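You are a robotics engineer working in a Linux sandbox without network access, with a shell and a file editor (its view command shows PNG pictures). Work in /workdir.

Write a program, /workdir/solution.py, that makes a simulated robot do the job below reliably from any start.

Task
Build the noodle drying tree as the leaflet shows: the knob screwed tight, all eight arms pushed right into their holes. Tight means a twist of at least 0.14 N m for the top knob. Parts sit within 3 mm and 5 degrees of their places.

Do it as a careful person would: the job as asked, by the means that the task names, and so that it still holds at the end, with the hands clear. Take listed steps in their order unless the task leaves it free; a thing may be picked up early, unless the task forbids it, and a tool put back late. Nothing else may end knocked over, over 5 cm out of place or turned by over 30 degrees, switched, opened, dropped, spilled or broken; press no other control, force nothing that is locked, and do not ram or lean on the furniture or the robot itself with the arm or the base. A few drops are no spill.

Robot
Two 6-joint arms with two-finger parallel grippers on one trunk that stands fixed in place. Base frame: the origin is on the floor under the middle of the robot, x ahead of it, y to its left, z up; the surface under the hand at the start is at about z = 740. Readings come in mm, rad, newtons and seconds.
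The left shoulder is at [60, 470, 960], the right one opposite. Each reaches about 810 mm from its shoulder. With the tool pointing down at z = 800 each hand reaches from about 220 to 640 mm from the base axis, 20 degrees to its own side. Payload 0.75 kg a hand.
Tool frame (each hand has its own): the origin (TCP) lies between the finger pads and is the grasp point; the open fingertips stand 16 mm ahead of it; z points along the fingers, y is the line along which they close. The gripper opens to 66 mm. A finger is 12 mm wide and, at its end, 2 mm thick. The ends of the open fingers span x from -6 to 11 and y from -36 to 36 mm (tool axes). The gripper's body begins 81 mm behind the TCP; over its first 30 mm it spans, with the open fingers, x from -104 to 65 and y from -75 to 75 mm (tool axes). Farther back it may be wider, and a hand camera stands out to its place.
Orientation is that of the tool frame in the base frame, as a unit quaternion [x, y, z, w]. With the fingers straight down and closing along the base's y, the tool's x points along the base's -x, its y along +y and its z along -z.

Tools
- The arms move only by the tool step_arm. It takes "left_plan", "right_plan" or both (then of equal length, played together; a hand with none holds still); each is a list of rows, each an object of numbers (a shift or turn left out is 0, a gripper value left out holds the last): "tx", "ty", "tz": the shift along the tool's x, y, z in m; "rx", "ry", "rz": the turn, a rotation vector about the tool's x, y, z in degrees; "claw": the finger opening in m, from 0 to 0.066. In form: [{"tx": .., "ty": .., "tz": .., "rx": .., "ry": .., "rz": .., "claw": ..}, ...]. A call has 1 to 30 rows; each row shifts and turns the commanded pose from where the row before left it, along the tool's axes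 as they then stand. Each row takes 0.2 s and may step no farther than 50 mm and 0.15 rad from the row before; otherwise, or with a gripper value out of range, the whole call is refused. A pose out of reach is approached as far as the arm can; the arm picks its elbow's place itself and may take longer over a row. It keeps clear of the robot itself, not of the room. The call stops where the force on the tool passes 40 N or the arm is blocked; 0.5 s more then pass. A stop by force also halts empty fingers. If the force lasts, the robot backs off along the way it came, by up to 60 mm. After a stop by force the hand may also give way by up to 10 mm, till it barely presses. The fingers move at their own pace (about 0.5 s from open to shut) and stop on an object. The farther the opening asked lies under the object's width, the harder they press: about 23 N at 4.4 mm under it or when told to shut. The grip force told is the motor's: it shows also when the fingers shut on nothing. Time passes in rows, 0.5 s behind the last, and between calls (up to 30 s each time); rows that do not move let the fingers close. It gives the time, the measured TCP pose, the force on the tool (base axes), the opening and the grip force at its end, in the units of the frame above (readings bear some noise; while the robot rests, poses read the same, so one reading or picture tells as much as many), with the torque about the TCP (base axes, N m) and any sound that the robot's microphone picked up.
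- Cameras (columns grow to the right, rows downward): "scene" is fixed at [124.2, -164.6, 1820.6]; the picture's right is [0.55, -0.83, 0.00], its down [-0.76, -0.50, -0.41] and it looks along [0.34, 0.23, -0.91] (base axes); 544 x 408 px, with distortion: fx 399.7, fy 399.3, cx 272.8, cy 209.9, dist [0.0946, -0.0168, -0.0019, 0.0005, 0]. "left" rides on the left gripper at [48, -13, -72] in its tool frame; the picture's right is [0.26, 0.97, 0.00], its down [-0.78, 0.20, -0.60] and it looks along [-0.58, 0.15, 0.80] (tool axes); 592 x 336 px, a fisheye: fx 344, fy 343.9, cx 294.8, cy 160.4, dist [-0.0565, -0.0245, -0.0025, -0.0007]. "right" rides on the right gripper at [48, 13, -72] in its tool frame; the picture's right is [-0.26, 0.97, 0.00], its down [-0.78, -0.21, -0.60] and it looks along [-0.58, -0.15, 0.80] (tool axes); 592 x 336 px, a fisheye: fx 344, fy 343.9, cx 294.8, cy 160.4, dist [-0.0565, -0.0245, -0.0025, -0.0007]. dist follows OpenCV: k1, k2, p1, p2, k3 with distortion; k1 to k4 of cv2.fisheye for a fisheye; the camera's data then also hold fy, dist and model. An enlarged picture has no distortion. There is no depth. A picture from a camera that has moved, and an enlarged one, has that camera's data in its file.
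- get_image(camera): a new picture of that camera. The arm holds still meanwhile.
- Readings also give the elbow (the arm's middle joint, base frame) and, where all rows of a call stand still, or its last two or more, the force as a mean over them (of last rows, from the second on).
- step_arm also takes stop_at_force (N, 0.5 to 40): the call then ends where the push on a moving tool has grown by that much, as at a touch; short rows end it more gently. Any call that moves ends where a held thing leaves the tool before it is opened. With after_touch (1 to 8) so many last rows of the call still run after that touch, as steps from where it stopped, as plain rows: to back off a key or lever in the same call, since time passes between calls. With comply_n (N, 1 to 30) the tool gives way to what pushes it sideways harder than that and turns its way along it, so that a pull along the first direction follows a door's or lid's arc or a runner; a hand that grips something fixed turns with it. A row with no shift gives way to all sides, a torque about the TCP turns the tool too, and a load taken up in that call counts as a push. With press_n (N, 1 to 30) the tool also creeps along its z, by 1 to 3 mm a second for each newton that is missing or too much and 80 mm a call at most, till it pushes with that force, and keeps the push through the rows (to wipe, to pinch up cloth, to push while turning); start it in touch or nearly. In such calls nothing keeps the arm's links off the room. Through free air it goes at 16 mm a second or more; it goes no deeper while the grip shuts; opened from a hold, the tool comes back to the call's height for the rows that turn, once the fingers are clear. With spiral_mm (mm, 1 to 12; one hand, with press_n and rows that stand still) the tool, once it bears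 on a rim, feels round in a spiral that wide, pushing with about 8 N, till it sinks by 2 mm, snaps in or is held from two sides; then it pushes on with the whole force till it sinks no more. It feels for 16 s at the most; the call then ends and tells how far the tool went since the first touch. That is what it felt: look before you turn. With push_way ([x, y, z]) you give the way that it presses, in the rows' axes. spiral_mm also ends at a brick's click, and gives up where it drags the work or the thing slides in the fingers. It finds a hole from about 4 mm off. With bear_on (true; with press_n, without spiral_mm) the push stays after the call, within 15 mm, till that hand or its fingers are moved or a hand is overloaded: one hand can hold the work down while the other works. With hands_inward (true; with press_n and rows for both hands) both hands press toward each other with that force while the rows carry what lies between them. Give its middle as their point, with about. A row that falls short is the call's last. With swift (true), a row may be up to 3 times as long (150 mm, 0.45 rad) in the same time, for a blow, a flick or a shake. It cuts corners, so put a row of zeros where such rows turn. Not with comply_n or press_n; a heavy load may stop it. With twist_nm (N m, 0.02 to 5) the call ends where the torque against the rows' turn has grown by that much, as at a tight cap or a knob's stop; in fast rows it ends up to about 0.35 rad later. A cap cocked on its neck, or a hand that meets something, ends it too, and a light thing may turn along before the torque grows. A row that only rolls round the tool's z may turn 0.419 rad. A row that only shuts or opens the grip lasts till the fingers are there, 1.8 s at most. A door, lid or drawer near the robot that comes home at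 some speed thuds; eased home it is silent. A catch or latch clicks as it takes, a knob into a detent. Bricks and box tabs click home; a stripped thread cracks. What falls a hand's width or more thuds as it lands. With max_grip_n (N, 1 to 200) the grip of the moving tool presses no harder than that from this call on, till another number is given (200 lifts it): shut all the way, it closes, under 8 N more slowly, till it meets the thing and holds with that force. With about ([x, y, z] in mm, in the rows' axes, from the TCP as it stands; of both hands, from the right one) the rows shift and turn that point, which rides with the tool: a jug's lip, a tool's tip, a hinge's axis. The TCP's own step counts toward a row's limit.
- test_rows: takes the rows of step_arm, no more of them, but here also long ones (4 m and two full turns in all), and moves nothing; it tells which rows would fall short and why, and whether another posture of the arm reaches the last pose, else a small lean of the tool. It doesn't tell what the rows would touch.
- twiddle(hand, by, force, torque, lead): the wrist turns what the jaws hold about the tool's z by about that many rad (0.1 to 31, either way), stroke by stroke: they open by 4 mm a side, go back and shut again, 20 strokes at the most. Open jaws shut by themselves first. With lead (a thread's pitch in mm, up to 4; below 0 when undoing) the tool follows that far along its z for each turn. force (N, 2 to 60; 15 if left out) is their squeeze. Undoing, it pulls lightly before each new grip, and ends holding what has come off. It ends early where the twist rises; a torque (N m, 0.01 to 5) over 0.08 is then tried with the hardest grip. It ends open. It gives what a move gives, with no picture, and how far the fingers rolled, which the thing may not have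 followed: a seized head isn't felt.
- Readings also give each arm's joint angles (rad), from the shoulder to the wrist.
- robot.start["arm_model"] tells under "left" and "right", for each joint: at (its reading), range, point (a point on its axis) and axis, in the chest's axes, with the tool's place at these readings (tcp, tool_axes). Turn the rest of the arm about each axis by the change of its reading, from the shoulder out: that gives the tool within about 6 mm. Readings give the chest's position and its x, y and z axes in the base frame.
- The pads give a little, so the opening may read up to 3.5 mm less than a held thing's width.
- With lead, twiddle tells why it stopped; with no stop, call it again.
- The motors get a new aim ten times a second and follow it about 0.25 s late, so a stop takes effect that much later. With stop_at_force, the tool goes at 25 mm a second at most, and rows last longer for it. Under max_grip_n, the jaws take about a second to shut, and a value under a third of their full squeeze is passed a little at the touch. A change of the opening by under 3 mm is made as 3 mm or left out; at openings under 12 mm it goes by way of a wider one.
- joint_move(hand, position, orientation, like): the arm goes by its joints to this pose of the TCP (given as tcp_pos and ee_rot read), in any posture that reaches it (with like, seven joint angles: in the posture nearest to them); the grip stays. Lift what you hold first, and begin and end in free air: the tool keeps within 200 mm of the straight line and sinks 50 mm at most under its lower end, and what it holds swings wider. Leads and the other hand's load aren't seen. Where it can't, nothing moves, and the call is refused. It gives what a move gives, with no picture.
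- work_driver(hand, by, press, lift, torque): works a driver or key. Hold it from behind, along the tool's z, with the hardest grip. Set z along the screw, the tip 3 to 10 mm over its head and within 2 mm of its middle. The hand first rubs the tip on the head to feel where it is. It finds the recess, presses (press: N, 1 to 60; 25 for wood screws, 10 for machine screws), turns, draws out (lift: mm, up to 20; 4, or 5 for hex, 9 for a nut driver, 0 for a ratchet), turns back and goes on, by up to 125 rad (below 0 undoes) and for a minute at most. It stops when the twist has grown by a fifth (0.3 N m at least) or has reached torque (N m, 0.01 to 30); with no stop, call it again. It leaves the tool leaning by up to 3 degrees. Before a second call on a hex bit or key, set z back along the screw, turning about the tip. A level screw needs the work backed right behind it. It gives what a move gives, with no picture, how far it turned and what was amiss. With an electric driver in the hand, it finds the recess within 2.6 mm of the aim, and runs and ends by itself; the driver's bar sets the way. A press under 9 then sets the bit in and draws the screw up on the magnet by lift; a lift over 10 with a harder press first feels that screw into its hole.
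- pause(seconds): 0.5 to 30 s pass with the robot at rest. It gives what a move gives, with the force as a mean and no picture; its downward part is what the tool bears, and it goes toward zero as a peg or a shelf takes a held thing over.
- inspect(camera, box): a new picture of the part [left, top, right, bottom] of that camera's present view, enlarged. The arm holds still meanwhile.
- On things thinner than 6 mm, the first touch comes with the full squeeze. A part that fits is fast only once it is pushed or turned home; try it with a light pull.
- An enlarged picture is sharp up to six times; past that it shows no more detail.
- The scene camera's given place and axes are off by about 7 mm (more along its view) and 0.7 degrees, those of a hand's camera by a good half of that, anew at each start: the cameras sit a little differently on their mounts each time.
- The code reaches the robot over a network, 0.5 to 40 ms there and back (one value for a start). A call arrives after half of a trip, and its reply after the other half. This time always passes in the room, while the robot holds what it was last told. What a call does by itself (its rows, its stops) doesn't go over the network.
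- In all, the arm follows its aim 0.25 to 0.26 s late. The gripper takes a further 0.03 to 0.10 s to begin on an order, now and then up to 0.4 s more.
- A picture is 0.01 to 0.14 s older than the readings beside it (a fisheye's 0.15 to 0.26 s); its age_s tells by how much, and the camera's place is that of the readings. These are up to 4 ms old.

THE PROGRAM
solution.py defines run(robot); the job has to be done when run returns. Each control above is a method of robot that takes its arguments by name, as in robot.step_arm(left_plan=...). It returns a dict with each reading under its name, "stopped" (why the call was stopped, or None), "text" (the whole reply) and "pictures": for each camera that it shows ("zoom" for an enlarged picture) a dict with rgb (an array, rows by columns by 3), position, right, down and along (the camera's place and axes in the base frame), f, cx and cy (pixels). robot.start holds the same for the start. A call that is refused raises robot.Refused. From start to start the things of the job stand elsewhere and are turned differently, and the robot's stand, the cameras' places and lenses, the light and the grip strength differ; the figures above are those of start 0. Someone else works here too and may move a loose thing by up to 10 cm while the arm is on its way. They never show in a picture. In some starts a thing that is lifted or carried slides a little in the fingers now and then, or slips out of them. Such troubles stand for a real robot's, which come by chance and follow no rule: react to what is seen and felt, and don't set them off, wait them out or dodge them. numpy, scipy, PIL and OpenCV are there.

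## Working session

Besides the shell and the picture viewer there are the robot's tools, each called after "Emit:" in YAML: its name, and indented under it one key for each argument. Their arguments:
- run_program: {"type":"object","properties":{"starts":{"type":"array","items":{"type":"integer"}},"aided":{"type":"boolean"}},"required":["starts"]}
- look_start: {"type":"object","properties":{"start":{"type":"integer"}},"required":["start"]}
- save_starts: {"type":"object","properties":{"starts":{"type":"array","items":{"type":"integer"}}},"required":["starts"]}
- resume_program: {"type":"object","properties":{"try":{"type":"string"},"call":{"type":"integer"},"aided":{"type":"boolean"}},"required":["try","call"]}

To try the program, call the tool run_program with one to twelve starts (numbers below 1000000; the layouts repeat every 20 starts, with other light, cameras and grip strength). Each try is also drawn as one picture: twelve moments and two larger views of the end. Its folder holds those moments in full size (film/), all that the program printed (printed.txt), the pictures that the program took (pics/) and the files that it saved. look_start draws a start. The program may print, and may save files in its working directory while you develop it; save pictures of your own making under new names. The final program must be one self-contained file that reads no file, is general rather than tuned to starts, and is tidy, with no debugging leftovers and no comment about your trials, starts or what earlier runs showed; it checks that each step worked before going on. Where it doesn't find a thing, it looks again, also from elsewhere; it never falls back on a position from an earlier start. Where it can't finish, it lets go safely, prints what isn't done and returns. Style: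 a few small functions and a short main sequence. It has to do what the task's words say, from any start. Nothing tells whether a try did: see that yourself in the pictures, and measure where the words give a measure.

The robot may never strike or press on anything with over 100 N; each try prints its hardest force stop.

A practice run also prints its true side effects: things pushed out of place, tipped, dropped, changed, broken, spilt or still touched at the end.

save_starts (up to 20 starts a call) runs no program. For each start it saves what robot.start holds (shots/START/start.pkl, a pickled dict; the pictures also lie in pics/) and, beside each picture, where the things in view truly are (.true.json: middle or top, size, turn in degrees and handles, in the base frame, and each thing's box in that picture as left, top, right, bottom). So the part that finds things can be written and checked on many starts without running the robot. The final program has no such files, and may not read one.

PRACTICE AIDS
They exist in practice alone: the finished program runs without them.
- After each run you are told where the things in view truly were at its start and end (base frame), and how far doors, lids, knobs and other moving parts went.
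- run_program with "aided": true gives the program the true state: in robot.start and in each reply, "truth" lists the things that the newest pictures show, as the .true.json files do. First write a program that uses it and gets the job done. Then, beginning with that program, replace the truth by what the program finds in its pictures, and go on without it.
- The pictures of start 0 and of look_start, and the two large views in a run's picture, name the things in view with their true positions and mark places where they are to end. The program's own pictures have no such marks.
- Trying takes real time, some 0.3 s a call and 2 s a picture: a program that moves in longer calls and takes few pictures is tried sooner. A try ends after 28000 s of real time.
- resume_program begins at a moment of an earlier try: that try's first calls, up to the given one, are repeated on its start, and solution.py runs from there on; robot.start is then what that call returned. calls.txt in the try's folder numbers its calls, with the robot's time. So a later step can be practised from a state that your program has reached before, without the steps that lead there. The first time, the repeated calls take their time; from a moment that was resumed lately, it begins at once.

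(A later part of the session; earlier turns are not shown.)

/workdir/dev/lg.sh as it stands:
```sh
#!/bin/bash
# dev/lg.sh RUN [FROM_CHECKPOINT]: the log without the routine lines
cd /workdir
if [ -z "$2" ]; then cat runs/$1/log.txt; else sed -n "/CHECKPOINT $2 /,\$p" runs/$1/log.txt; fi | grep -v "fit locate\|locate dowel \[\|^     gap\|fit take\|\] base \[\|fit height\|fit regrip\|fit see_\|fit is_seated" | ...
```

```bash
cd /workdir; W=230 dev/lg.sh 065_start34 15 | grep -v "fit " | head -60; echo; W=230 dev/lg.sh 065_start33 15 | grep -v "fit " | head -70
```

```text
CHECKPOINT 15 at call 1152 t=1981 cpu=101
[1156 t1987 c103] take dowel right lean 70 h 35 open 25 at [ 511.66 -341.21  763.11]
[1172 t2016 c104] take dowel left lean 60 h 52 open 25 at [ 498.21    0.11 1026.82]
[1212 t2083 c106]   press right lean 35 aside 0 strain 0.38
     pressed: before [0.49 0.13 2.35] after [0.84 1.15 1.26] F [11.8 18.1 10.2]
[1229 t2109 c106]   height 17.1 off [2.18 2.58] tilt [0.18 0.08] TRUE h 15.4 dz -2.0 hub [390.0, 67.0, 948.0] y170.0 dowel y-55.0 t1 
[1232 t2112 c106]   height 14.3 off [-0.32 -0.61] tilt [0.2  0.32] TRUE h 13.7 dz 1.0 hub [391.0, 68.0, 948.0] y168.0 dowel y-55.0 t1 
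[1235 t2115 c106]   height 6.6 off [-0.08 -0.29] tilt [0.23 0.34] TRUE h 5.7 dz 0.0 hub [391.0, 68.0, 948.0] y168.0 dowel y-56.0 t0 
[1238 t2118 c106]   height 0.2 off [0.17 0.41] tilt [0.26 0.29] TRUE h -0.2 dz 0.0 hub [391.0, 67.0, 948.0] y169.0 dowel y-55.0 t0 
[1255 t2148 c108] seated dowel True [4.49 0.41 0.32] TRUE h 1.5 dz -3.0 hub [390.0, 67.0, 948.0] y169.0 dowel y-56.0 t3 ALL d-101:1.5 d-12:-0.2 d79:-0.4 d169:0.6 r-55:0.7 r33:0.4 r124:1.5
CHECKPOINT 16 at call 1255 t=2148 cpu=108
[1262 t2162 c108] take dowel right lean 75 h 17 open 25 at [ 506.47 -375.71  762.62]
[1292 t2212 c111]   press left lean 45 aside -30 strain 0.46
     pressed: before [-0.8   0.38  1.85] after [ 1.68 -1.89 -0.01] F [ 4.6 -3.4  9.9]
[1312 t2243 c111]   height 16.8 off [ 1.76 -1.07] tilt [0.89 0.38] TRUE h 17.0 dz 0.0 hub [393.0, 67.0, 948.0] y168.0 dowel y34.0 t16 
[1315 t2246 c112]   height 10.4 off [-0.23  0.46] tilt [0.28 0.15] TRUE h 9.5 dz 1.0 hub [390.0, 66.0, 948.0] y168.0 dowel y34.0 t16 
[1318 t2249 c112]   height 3.4 off [0.33 0.03] tilt [0.34 0.15] TRUE h 3.1 dz 1.0 hub [390.0, 66.0, 948.0] y168.0 dowel y34.0 t16 
[1321 t2252 c112]   height -0.1 off [1.62 0.14] tilt [0.9  0.46] TRUE h -0.5 dz 0.0 hub [392.0, 68.0, 948.0] y168.0 dowel y34.0 t16 
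[1339 t2283 c114] seated dowel True [3.47 0.49 0.31] TRUE h 0.1 dz -3.0 hub [390.0, 67.0, 948.0] y168.0 dowel y34.0 t18 ALL d-101:0.6 d-11:-0.4 d79:-0.4 d168:-0.2 r-146:0.1 r-56:0.9 r32:0.7 r124:0.9
CHECKPOINT 17 at call 1339 t=2283 cpu=114
[1347 t2294 c115] seated dowel True [3.36 1.18 0.27] TRUE h 0.1 dz -3.0 hub [390.0, 67.0, 948.0] y168.0 dowel y34.0 t18 ALL d-101:0.6 d-11:-0.4 d79:-0.4 d168:-0.2 r-146:0.1 r-56:0.9 r32:0.7 r124:0.9
CHECKPOINT 18 at call 1347 t=2294 cpu=115
[1355 t2306 c117] seated dowel True [ 4.98  1.23 -0.08] TRUE h 0.9 dz -3.0 hub [390.0, 67.0, 948.0] y168.0 dowel y-56.0 t3 ALL d-101:0.6 d-11:-0.4 d79:-0.4 d168:-0.2 r-146:0.1 r-56:0.9 r32:0.7 r124:0.9
CHECKPOINT 19 at call 1355 t=2306 cpu=117
[1367 t2329 c118] seated dowel False [3.91 1.34 2.04] TRUE h 0.9 dz -3.0 hub [390.0, 67.0, 948.0] y168.0 dowel y124.0 t18 ALL d-101:0.6 d-11:-0.4 d79:-0.4 d168:-0.2 r-146:0.1 r-56:0.9 r32:0.7 r124:0.9
[1367 t2329 c118] push home from 2.0
[1367 t2329 c118]   come up dowel right lean 45 h 43
[1373 t2341 c119]   press left lean 35 aside -0 strain 0.33
     pressed: before [0.06 0.41 2.25] after [ 0.67 -1.01  1.96] F [ 7.6 -9.3 11.1]
[1398 t2381 c119]   height 1.6 off [2.18 1.56] tilt [0.02 0.1 ] TRUE h 0.7 dz -2.0 hub [390.0, 65.0, 948.0] y169.0 dowel y125.0 t16 
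[1401 t2385 c119]   height 1.0 off [1.68 0.62] tilt [-0.14  0.18] TRUE h -0.5 dz -1.0 hub [390.0, 65.0, 948.0] y169.0 dowel y124.0 t16 
Trying again: the dowel or the tree is not seen where it should be.
     at counted>mount>is_seated>see_in_hub>measure>measure
[1425 t2432 c122] sweep [434.    -3.35 740.  ]
Trying again: no hand can take the dowel.
     at counted>mount>fetch>pick>choose_hand
Trying again: no hand can take the dowel.
     at counted>mount>fetch>pick>choose_hand
Trying again: no hand can take the dowel.
     at counted>mount>fetch>pick>choose_hand
Trying again: no hand can take the dowel.
     at counted>mount>fetch>pick>choose_hand
Trying again: no hand can take the dowel.
     at counted>mount>fetch>pick>choose_hand
Trying again: no hand can take the dowel.
     at counted>mount>fetch>pick>choose_hand
Trying again: no hand can take the dowel.
     at counted>mount>fetch>pick>choose_hand
Trying again: no hand can take the dowel.
     at counted>mount>fetch>pick>choose_hand
Trying again: no hand can take the dowel.
     at counted>mount>fetch>pick>choose_hand
Trying again: no hand can take the dowel.
     at counted>mount>fetch>pick>choose_hand
Trying again: no hand can take the dowel.
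     at counted>mount>fetch>pick>choose_hand
Trying again: no hand can take the dowel.
     at counted>mount>fetch>pick>choose_hand
Trying again: no hand can take the dowel.
     at counted>mount>fetch>pick>choose_hand

CHECKPOINT 15 at call 1344 t=2310 cpu=116
[1350 t2324 c117] take dowel right lean 60 h 20 open 25 at [ 415.56 -340.7   762.56]
[1382 t2380 c119]   press left lean 35 aside -15 strain 0.34
     pressed: before [-0.23  1.19  1.65] after [ 1.95 -2.01  0.88] F [ 7.2 -8.3 10.8]
[1401 t2408 c119]   height 16.7 off [ 1.04 -2.37] tilt [-0.08 -0.14] TRUE h 15.8 dz -1.0 hub [358.0, 45.0, 948.0] y-86.0 dowel y-129.0 t0 
[1404 t2411 c120]   height 13.5 off [ 0.06 -0.46] tilt [-0.3  -0.34] TRUE h 13.1 dz 0.0 hub [358.0, 45.0, 948.0] y-87.0 dowel y-129.0 t1 
[1407 t2415 c120]   height 6.7 off [ 0.23 -1.25] tilt [-0.27 -0.46] TRUE h 6.7 dz 0.0 hub [358.0, 45.0, 948.0] y-88.0 dowel y-129.0 t0 
[1410 t2418 c120]   height 0.5 off [ 0.59 -0.51] tilt [-0.18 -0.44] TRUE h -0.3 dz -1.0 hub [358.0, 45.0, 948.0] y-87.0 dowel y-129.0 t1 
[1427 t2447 c122] seated dowel True [3.43 1.38 1.24] TRUE h -0.4 dz -3.0 hub [357.0, 45.0, 948.0] y-87.0 dowel y-130.0 t3 ALL d-177:0.2 d-86:0.2 d4:-0.8 d94:-0.8 r-131:-0.4 r-42:0.1 r47:2.2
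CHECKPOINT 16 at call 1427 t=2447 cpu=122
[1431 t2454 c122] take dowel right lean 60 h 27 open 25 at [ 409.48 -375.76  762.29]
[1460 t2505 c125]   press left lean 35 aside -0 strain 0.32
     pressed: before [0.57 0.32 2.13] after [ 2.03 -1.69  0.13] F [  7.6 -10.7  11.2]
[1477 t2530 c125]   height 15.7 off [ 0.09 -1.  ] tilt [ 0.13 -0.1 ] TRUE h 15.7 dz 0.0 hub [358.0, 45.0, 948.0] y-87.0 dowel y137.0 t91 
[1480 t2533 c125]   height 12.7 off [-0.55 -0.19] tilt [ 0.18 -0.18] TRUE h 14.3 dz 1.0 hub [359.0, 44.0, 948.0] y-86.0 dowel y138.0 t90 
[1483 t2537 c126]   height 6.7 off [-0.4  -0.06] tilt [ 0.26 -0.19] TRUE h 7.3 dz 1.0 hub [358.0, 45.0, 948.0] y-85.0 dowel y138.0 t90 
[1486 t2540 c126]   height 0.1 off [-0.37 -0.74] tilt [ 0.29 -0.24] TRUE h 1.6 dz 1.0 hub [359.0, 45.0, 948.0] y-86.0 dowel y139.0 t91 
[1503 t2572 c128] seated dowel False [ 4.21 -0.58  2.27] TRUE h 1.6 dz -3.0 hub [358.0, 45.0, 948.0] y-86.0 dowel y139.0 t90 ALL d-177:0.1 d-85:-0.7 d4:0.2 d94:0.2 r-130:0.3 r-42:0.1 r48:1.5 r139:1.6
[1503 t2572 c128] push home from 2.3
[1503 t2572 c128]   come up dowel left lean 60 h 35
[1508 t2580 c129]   press right lean 35 aside 15 strain 0.35
     pressed: before [-0.15  0.73  0.21] after [0.03 1.29 0.03] F [ 9.7 11.8 10.6]
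[1529 t2614 c129]   height 2.0 off [ 3.59 -0.62] tilt [ 0.05 -0.32] TRUE h 0.9 dz -3.0 hub [358.0, 46.0, 948.0] y-87.0 dowel y139.0 t90 
[1532 t2619 c129]   height 0.4 off [ 0.88 -0.35] tilt [ 0.4 -0.5] TRUE h -0.5 dz 0.0 hub [359.0, 45.0, 948.0] y-86.0 dowel y139.0 t90 
[1549 t2648 c131] seated dowel True [3.59 0.2  0.67] TRUE h -0.4 dz -3.0 hub [358.0, 46.0, 948.0] y-86.0 dowel y139.0 t91 ALL d-177:0.2 d-85:0.3 d3:0.2 d94:-0.8 r-130:1.1 r-42:0.9 r48:1.5 r139:-0.4
CHECKPOINT 17 at call 1549 t=2648 cpu=131
[1557 t2659 c133] seated dowel True [3.57 0.24 0.71] TRUE h -0.4 dz -3.0 hub [358.0, 46.0, 948.0] y-86.0 dowel y139.0 t91 ALL d-177:0.2 d-85:0.3 d3:0.2 d94:-0.8 r-130:1.1 r-42:0.9 r48:1.5 r139:-0.4
CHECKPOINT 18 at call 1557 t=2659 cpu=133
[1569 t2684 c134] seated dowel True [3.68 1.77 1.06] TRUE h 1.1 dz -3.0 hub [358.0, 46.0, 948.0] y-86.0 dowel y-129.0 t3 ALL d-177:0.2 d-85:0.3 d3:0.2 d94:-0.8 r-130:1.1 r-42:0.9 r48:1.5 r139:-0.4
CHECKPOINT 19 at call 1569 t=2684 cpu=134
[1579 t2705 c136] seated dowel False [ 3.75 -1.29  3.49] TRUE h 1.5 dz -4.0 hub [358.0, 46.0, 948.0] y-86.0 dowel y-133.0 t36 ALL d-177:0.2 d-85:0.3 d3:0.2 d94:-0.8 r-130:1.1 r-42:0.9 r48:1.5 r139:-0.4
[1579 t2705 c136] push home from 3.5
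[1579 t2705 c136]   come up dowel left lean 60 h 42
[1584 t2716 c137]   press right lean 35 aside -0 strain 0.34
     pressed: before [-0.06 -0.62  1.08] after [0.72 0.63 0.49] F [ 7.4 12.  10.1]
[1605 t2750 c137]   height 2.5 off [ 3.14 -1.54] tilt [ 0.12 -0.07] TRUE h 2.2 dz -3.0 hub [358.0, 47.0, 948.0] y-87.0 dowel y-133.0 t35 
[1608 t2755 c137]   height 0.4 off [ 1.08 -0.87] tilt [-0.01 -0.13] TRUE h 0.1 dz -1.0 hub [358.0, 47.0, 948.0] y-87.0 dowel y-132.0 t35 
[1625 t2785 c139] seated dowel False [6.4  1.57 8.4 ] TRUE h 6.6 dz -6.0 hub [358.0, 46.0, 948.0] y-86.0 dowel y-130.0 t36 ALL d-177:0.2 d-86:0.2 d4:-0.8 d95:-0.7 r49:6.6
[1625 t2785 c139] push home from 8.4
[1625 t2785 c139]   come up dowel left lean 60 h 42
[1630 t2796 c140]   press right lean 35 aside -0 strain 0.34
     pressed: before [0.35 0.03 2.78] after [0.18 0.9  2.52] F [ 8.3 13.6 10.1]
[1650 t2828 c140]   height 8.2 off [5.79 1.14] tilt [ 0.04 -0.24] TRUE h 6.7 dz -6.0 hub [358.0, 46.0, 948.0] y-86.0 dowel y-130.0 t37 
[1653 t2834 c140]   height 2.8 off [-0.4   0.38] tilt [-0.02 -0.23] TRUE h 1.0 dz 0.0 hub [358.0, 46.0, 948.0] y-85.0 dowel y-132.0 t37 
[1656 t2837 c141]   height 1.2 off [0.78 0.25] tilt [-0.12 -0.27] TRUE h 0.2 dz -1.0 hub [357.0, 46.0, 948.0] y-86.0 dowel y-131.0 t36 
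[1659 t2840 c141]   height 1.0 off [0.84 0.13] tilt [-0.08 -0.15] TRUE h -1.2 dz -1.0 hub [357.0, 46.0, 948.0] y-86.0 dowel y-131.0 t36 
[1676 t2871 c142] seated dowel True [ 3.11 -0.25  0.6 ] TRUE h 0.2 dz -3.0 hub [357.0, 46.0, 948.0] y-86.0 dowel y-131.0 t36 ALL d-177:0.2 d-86:-0.8 d4:-0.8 d95:0.3 r49:0.2
CHECKPOINT 20 at call 1676 t=2871 cpu=142
Trying again: the dowel or the tree is not seen where it should be.
     at counted>mount>is_seated>see_in_hub>measure>measure
[1694 t2910 c144] sweep [422.06  -8.5  740.  ]
Trying again: no hand can take the dowel.
     at counted>mount>fetch>pick>choose_hand
Trying again: no hand can take the dowel.
     at counted>mount>fetch>pick>choose_hand
Trying again: no hand can take the dowel.
     at counted>mount>fetch>pick>choose_hand
Trying again: no hand can take the dowel.
     at counted>mount>fetch>pick>choose_hand
Trying again: no hand can take the dowel.
     at counted>mount>fetch>pick>choose_hand
Trying again: no hand can take the dowel.
     at counted>mount>fetch>pick>choose_hand
Trying again: no hand can take the dowel.
     at counted>mount>fetch>pick>choose_hand
Trying again: no hand can take the dowel.
     at counted>mount>fetch>pick>choose_hand
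Trying again: no hand can take the dowel.
     at counted>mount>fetch>pick>choose_hand
Trying again: no hand can take the dowel.
```

```bash
cd /workdir; awk '$1>=1368 && $1<=1425' runs/065_start34/moves.txt | cut -c1-190; echo; awk '$1>=1600 && $1<=1625' runs/065_start33/moves.txt | cut -c1-190; cat dev/t2.py
```

```text
1368 r set_gap 25 -> 25.2 moved [-0.8 -1.2 -0.4] F [ 2.8  2.6 -3.3]
1371 r push_home>come_up>travel len 168.9 miss [ 1.2 -0.2  3.1] 0.7 dq [-0.04  0.21 -1.26  0.41  0.39 -0.43] F [-11.9  -5.9  -2.7] gap 25.2
1374 l set_gap 0 -> 0.0 moved [ 0.  -0.1 -0.1] F [4.6 1.4 3.1]
1377 l __enter__>steadying>travel len 581.0 miss [-1.9  1.4  1.3] 0.2 dq [ 0.13 -0.51  0.48 -0.24 -0.05  0.09] F [-3.3  3.4 -2. ] gap 0.0
1378 l __enter__>steadying>settle len 6.4 miss [-0.1 -0.5  1.3] 0.1 dq [ 0.02 -0.03 -0.16  0.09  0.1   0.03] F [ 4.5 -6.6  4.2] gap 0.0
1379 l __enter__>steadying>settle len 1.4 miss [-0.2 -0.2  0.2] 0.1 dq [ 0.01  0.01 -0.07  0.07  0.09  0.04] F [ 4.2 -5.8  3.3] gap 0.0
1380 l __enter__>steadying>glide len 14.3 miss [-0.2 -0.6 -0.3] 0.3 dq [ 0.08 -0.07  0.29 -0.09 -0.52  0.19] F [ 1.7 -1.2  5.2] gap 0.0
1381 l __enter__>steadying>settle len 3.7 miss [0.9 0.2 1.1] 0.2 dq [-0.09 -0.   -0.18  0.01  0.1  -0.21] F [ 3.9 -5.7  4. ] gap 0.0
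1382 l __enter__>steadying>settle len 1.2 miss [ 0.4  0.  -0.4] 0.1 dq [ 0.01  0.06 -0.02 -0.16 -0.03  0.06] F [ 2.4 -1.5  0.7] gap 0.0
1386 r push_home>close_on>glide len 30.9 miss [ 1.5  0.8 -1.6] 0.4 dq [-0.07  0.42 -0.68  0.33 -0.09 -0.19] F [30.3 17.2  1.6] gap 25.2
1387 r push_home>close_on>settle len 2.2 miss [0.4 0.2 8.2] 0.8 dq [-0.08 -0.07 -1.61  0.26  0.83 -0.62] F [-26.  -14.6  -3. ] gap 25.2
1388 r push_home>close_on>settle len 7.9 miss [1.2 0.3 0. ] 0.4 dq [-0.01  0.04 -0.19  0.19 -0.21  0.14] F [16.5 10.3  4. ] gap 25.2
1389 r push_home>close_on>settle len 1.1 miss [ 1.3 -0.1  2.8] 0.6 dq [ 0.   -0.29 -0.14  0.32 -0.21 -0.12] F [-6.2 -3.3 -2.1] gap 25.2
1390 r push_home>close_on>glide len 25.8 miss [ 0.6  0.2 -0.6] 0.4 dq [-0.08  0.14 -0.33  0.38 -0.   -0.09] F [28.2 16.8  1. ] gap 25.2
1391 r push_home>close_on>settle len 2.8 miss [0.  0.4 1.7] 0.3 dq [-0.1  -0.08 -0.32  0.3   0.1  -0.45] F [-5.4 -4.6 -0.2] gap 25.2
1392 r push_home>close_on>settle len 1.7 miss [ 0.5 -0.3 -1. ] 0.4 dq [ 0.05 -0.08  0.33  0.01 -0.27 -0.12] F [-18.6 -10.8  -5.4] gap 25.2
1393 r push_home>close_on>settle len 1.1 miss [ 1.2  0.5 -0.6] 0.3 dq [-0.02  0.23 -0.41  0.17 -0.09 -0.05] F [16.9 10.8  2.5] gap 25.2
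1394 r push_home>close_on>settle len 1.4 miss [-0.3 -0.4 -1.1] 0.1 dq [-0.01 -0.19  0.51  0.13 -0.24  0.28] F [-13.   -8.5  -4. ] gap 25.2
1395 r push_home>close_on>settle len 1.1 miss [-0.5  0.2  0.3] 0.1 dq [-0.04 -0.01 -0.03 -0.01  0.08 -0.03] F [ 2.6  2.  -0.2] gap 25.2
1396 r set_gap 0 -> 7.8 moved [0.1 0.  0.1] F [ 1.6  2.2 -0.5]
1399 r insert>push_in>glide len 6.2 miss [ 1.9 -2.  -1.2] 0.3 dq [ 0.2   0.23 -0.34  0.3   0.25  0.08] F [21.1 12.5 -0.3] gap 7.8
1403 r set_gap 36 -> 35.7 moved [0.3 0.1 0.6] F [-15.7  -9.1  -5.5]
1404 r insert>let_go>glide len 45.0 miss [ 0.7 -1.3 -2.6] 0.3 dq [0.12 0.18 0.08 0.15 0.06 0.09] F [-27.1 -13.9  -5.1] gap 35.7
1406 l __exit__>steadying>glide len 25.0 miss [-0.3 -0.4 -2.6] 0.2 dq [ 0.03  0.19  0.16  0.11 -0.15 -0.02] F [ 0.  -0.2 -6.2] gap 0.0
1409 l is_seated>park>travel len 582.7 miss [ 1.2 -0.2 -0.2] 0.5 dq [ 0.3   0.43 -0.33 -0.13  0.29  0.11] F [4.5 2.7 1. ] gap 0.0
1411 r see_in_hub>watch>travel len 176.0 miss [ 0.8 -1.   1.8] 0.4 dq [ 0.08  0.12 -0.66  0.13  0.36 -0.35] F [-3.2 -3.  -9.6] gap 35.7
1412 r set_gap 66 -> 65.7 moved [-0.1 -0.1  0.4] F [10.4  7.   2.4]
1416 r see_in_hub>watch>travel len 148.7 miss [ 1.9 -0.5 -1.6] 0.3 dq [ 0.09  0.35 -0.2   0.25 -0.09  0.19] F [12.9  7.   3.6] gap 65.7
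1420 r locate_base>park>travel len 452.1 miss [ 1.6 -0.3 -0.4] 0.5 dq [-0.07  0.52 -0.34 -0.16  0.13  0.29] F [ 2.5 -2.6 -0.1] gap 65.7
1422 l locate_base>watch>travel len 435.3 miss [1.2 2.  0.5] 0.5 dq [-0.16 -0.3   0.22 -0.36 -0.16  0.18] F [-5.5  6.7 -5.8] gap 0.0
1423 l set_gap 66 -> 65.5 moved [-0.1 -0.1  0. ] F [ 1.1 -3.   1.3]

1600 l push_home>close_on>glide len 24.0 miss [ 0.1 -1.1 -1.4] 0.1 dq [ 0.09  0.26 -0.16  0.05 -0.05 -0.06] F [ 5.7 -1.7  5.1] gap 25.4
1601 l push_home>close_on>settle len 1.4 miss [ 0.3  0.6 -0.6] 0.3 dq [-0.01 -0.14  0.27 -0.22 -0.3  -0.16] F [ 7.4 -2.7  0.8] gap 25.4
1602 l push_home>close_on>settle len 0.9 miss [ 0.4  0.4 -0.3] 0.3 dq [ 0.04  0.02 -0.07 -0.28 -0.01 -0.04] F [ 0.9 -0.9 -0.7] gap 25.4
1603 l set_gap 0 -> 7.8 moved [ 0.1 -0.1  0.2] F [ 1.6 -0.8 -0.1]
1606 l insert>push_in>glide len 7.7 miss [ 1.9  1.  -0.9] 0.2 dq [-0.15  0.23 -0.29 -0.17  0.04 -0.11] F [ 19.9 -10.5   1.3] gap 7.8
1610 l set_gap 36 -> 35.9 moved [ 0.5 -0.2  1. ] F [-13.1   6.9  -4.6]
1611 l insert>let_go>glide len 45.0 miss [ 0.5 -0.8 -0.7] 0.3 dq [ 0.09  0.35 -0.49 -0.09  0.22  0.38] F [-19.5   9.5  -6.5] gap 35.9
1613 r __exit__>steadying>glide len 25.0 miss [ 0.3  0.1 -3.2] 0.4 dq [-0.05  0.22  0.16  0.27 -0.14 -0.38] F [-0.5  0.3 -6.3] gap 0.0
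1616 r is_seated>park>travel len 683.3 miss [ 1.1 -1.6 -1.5] 0.4 dq [ 0.14  0.68 -0.25 -0.03 -0.03  0.17] F [ 5.8 -3.3 -1.3] gap 0.0
1618 l see_in_hub>watch>travel len 167.2 miss [0.9 0.7 0.5] 0.4 dq [-0.05 -0.08 -0.07 -0.31 -0.09 -0.08] F [-1.3  1.7 -7.8] gap 35.9
1619 l set_gap 66 -> 65.9 moved [-1.2  0.1  2.4] F [ 2.8 -1.9 -2.9]
1623 l see_in_hub>watch>travel len 147.9 miss [1.1 0.3 0. ] 0.4 dq [ 0.08  0.22 -0.33 -0.39  0.15  0.34] F [11.6 -5.9  5.4] gap 65.9

def frame_line(shop):
    T = shop.robot._r.get_image(camera='scene').get('truth', []); g = {t['name']: t for t in T}
    hub = g.get('red hub'); out = []
    if not hub: return 'no hub'
    for t in T:
        if t['name'] == 'dowel arm' and t['centre'][2] > 915:
            d = np.array(t['centre']) - hub['centre']
            out.append((round(bearing(d) / DEG), f"{round(bearing(d) / DEG):4d} h{norm(d[:2]) - 82:4.1f} z{t['centre'][2]:.0f} {t['foot_top_z'][0]:.0f}/{t['foot_top_z'][1]:.0f} t{t['tilt']}"))
    return ' | '.join(o for _, o in sorted(out)) + f" || hub {hub['centre']} {hub['foot_top_z'][0]:.0f}/{hub['foot_top_z'][1]:.0f} y{hub['yaw']:.0f} t{hub['tilt']}"
def burst(shop, n, dt, tag=''):
    for k in range(n):
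        print(f'  {tag:8s}', frame_line(shop)); time.sleep(dt)
```

```bash
cd /workdir; grep -n -i "thud\|sound\|click" runs/065_start34/*.txt | head; head -3 runs/065_start34/calls.txt; awk '$2>=2380 && $2<=2420' runs/065_start34/calls.txt | head -40; ls runs/065_start34/dbg | awk -F_ '$1>=1385 && $1<=1425'
```

```text
1 0.9 s joint_move
2 7.2 s step_arm
3 8.0 s joint_move
1408 2380.7 s pause
1409 2380.7 s get_image
1410 2383.8 s step_arm
1411 2384.8 s pause
1412 2384.8 s get_image
1413 2385.8 s step_arm
1414 2386.9 s step_arm
1415 2389.2 s step_arm
1416 2389.9 s joint_move
1417 2392.8 s step_arm
1418 2393.9 s joint_move
1419 2400.5 s step_arm
1420 2401.8 s step_arm
1421 2402.6 s joint_move
1422 2407.2 s step_arm
1423 2408.2 s step_arm
1424 2409.2 s pause
1425 2409.2 s inspect
1426 2410.1 s joint_move
1427 2413.8 s step_arm
1428 2414.8 s pause
1429 2414.8 s inspect
1430 2416.8 s joint_move
1385_0_steadying.jpg
1418_0_see_in_hub.jpg
1418_1_see_in_hub.jpg
1425_0_locate_base.jpg
```

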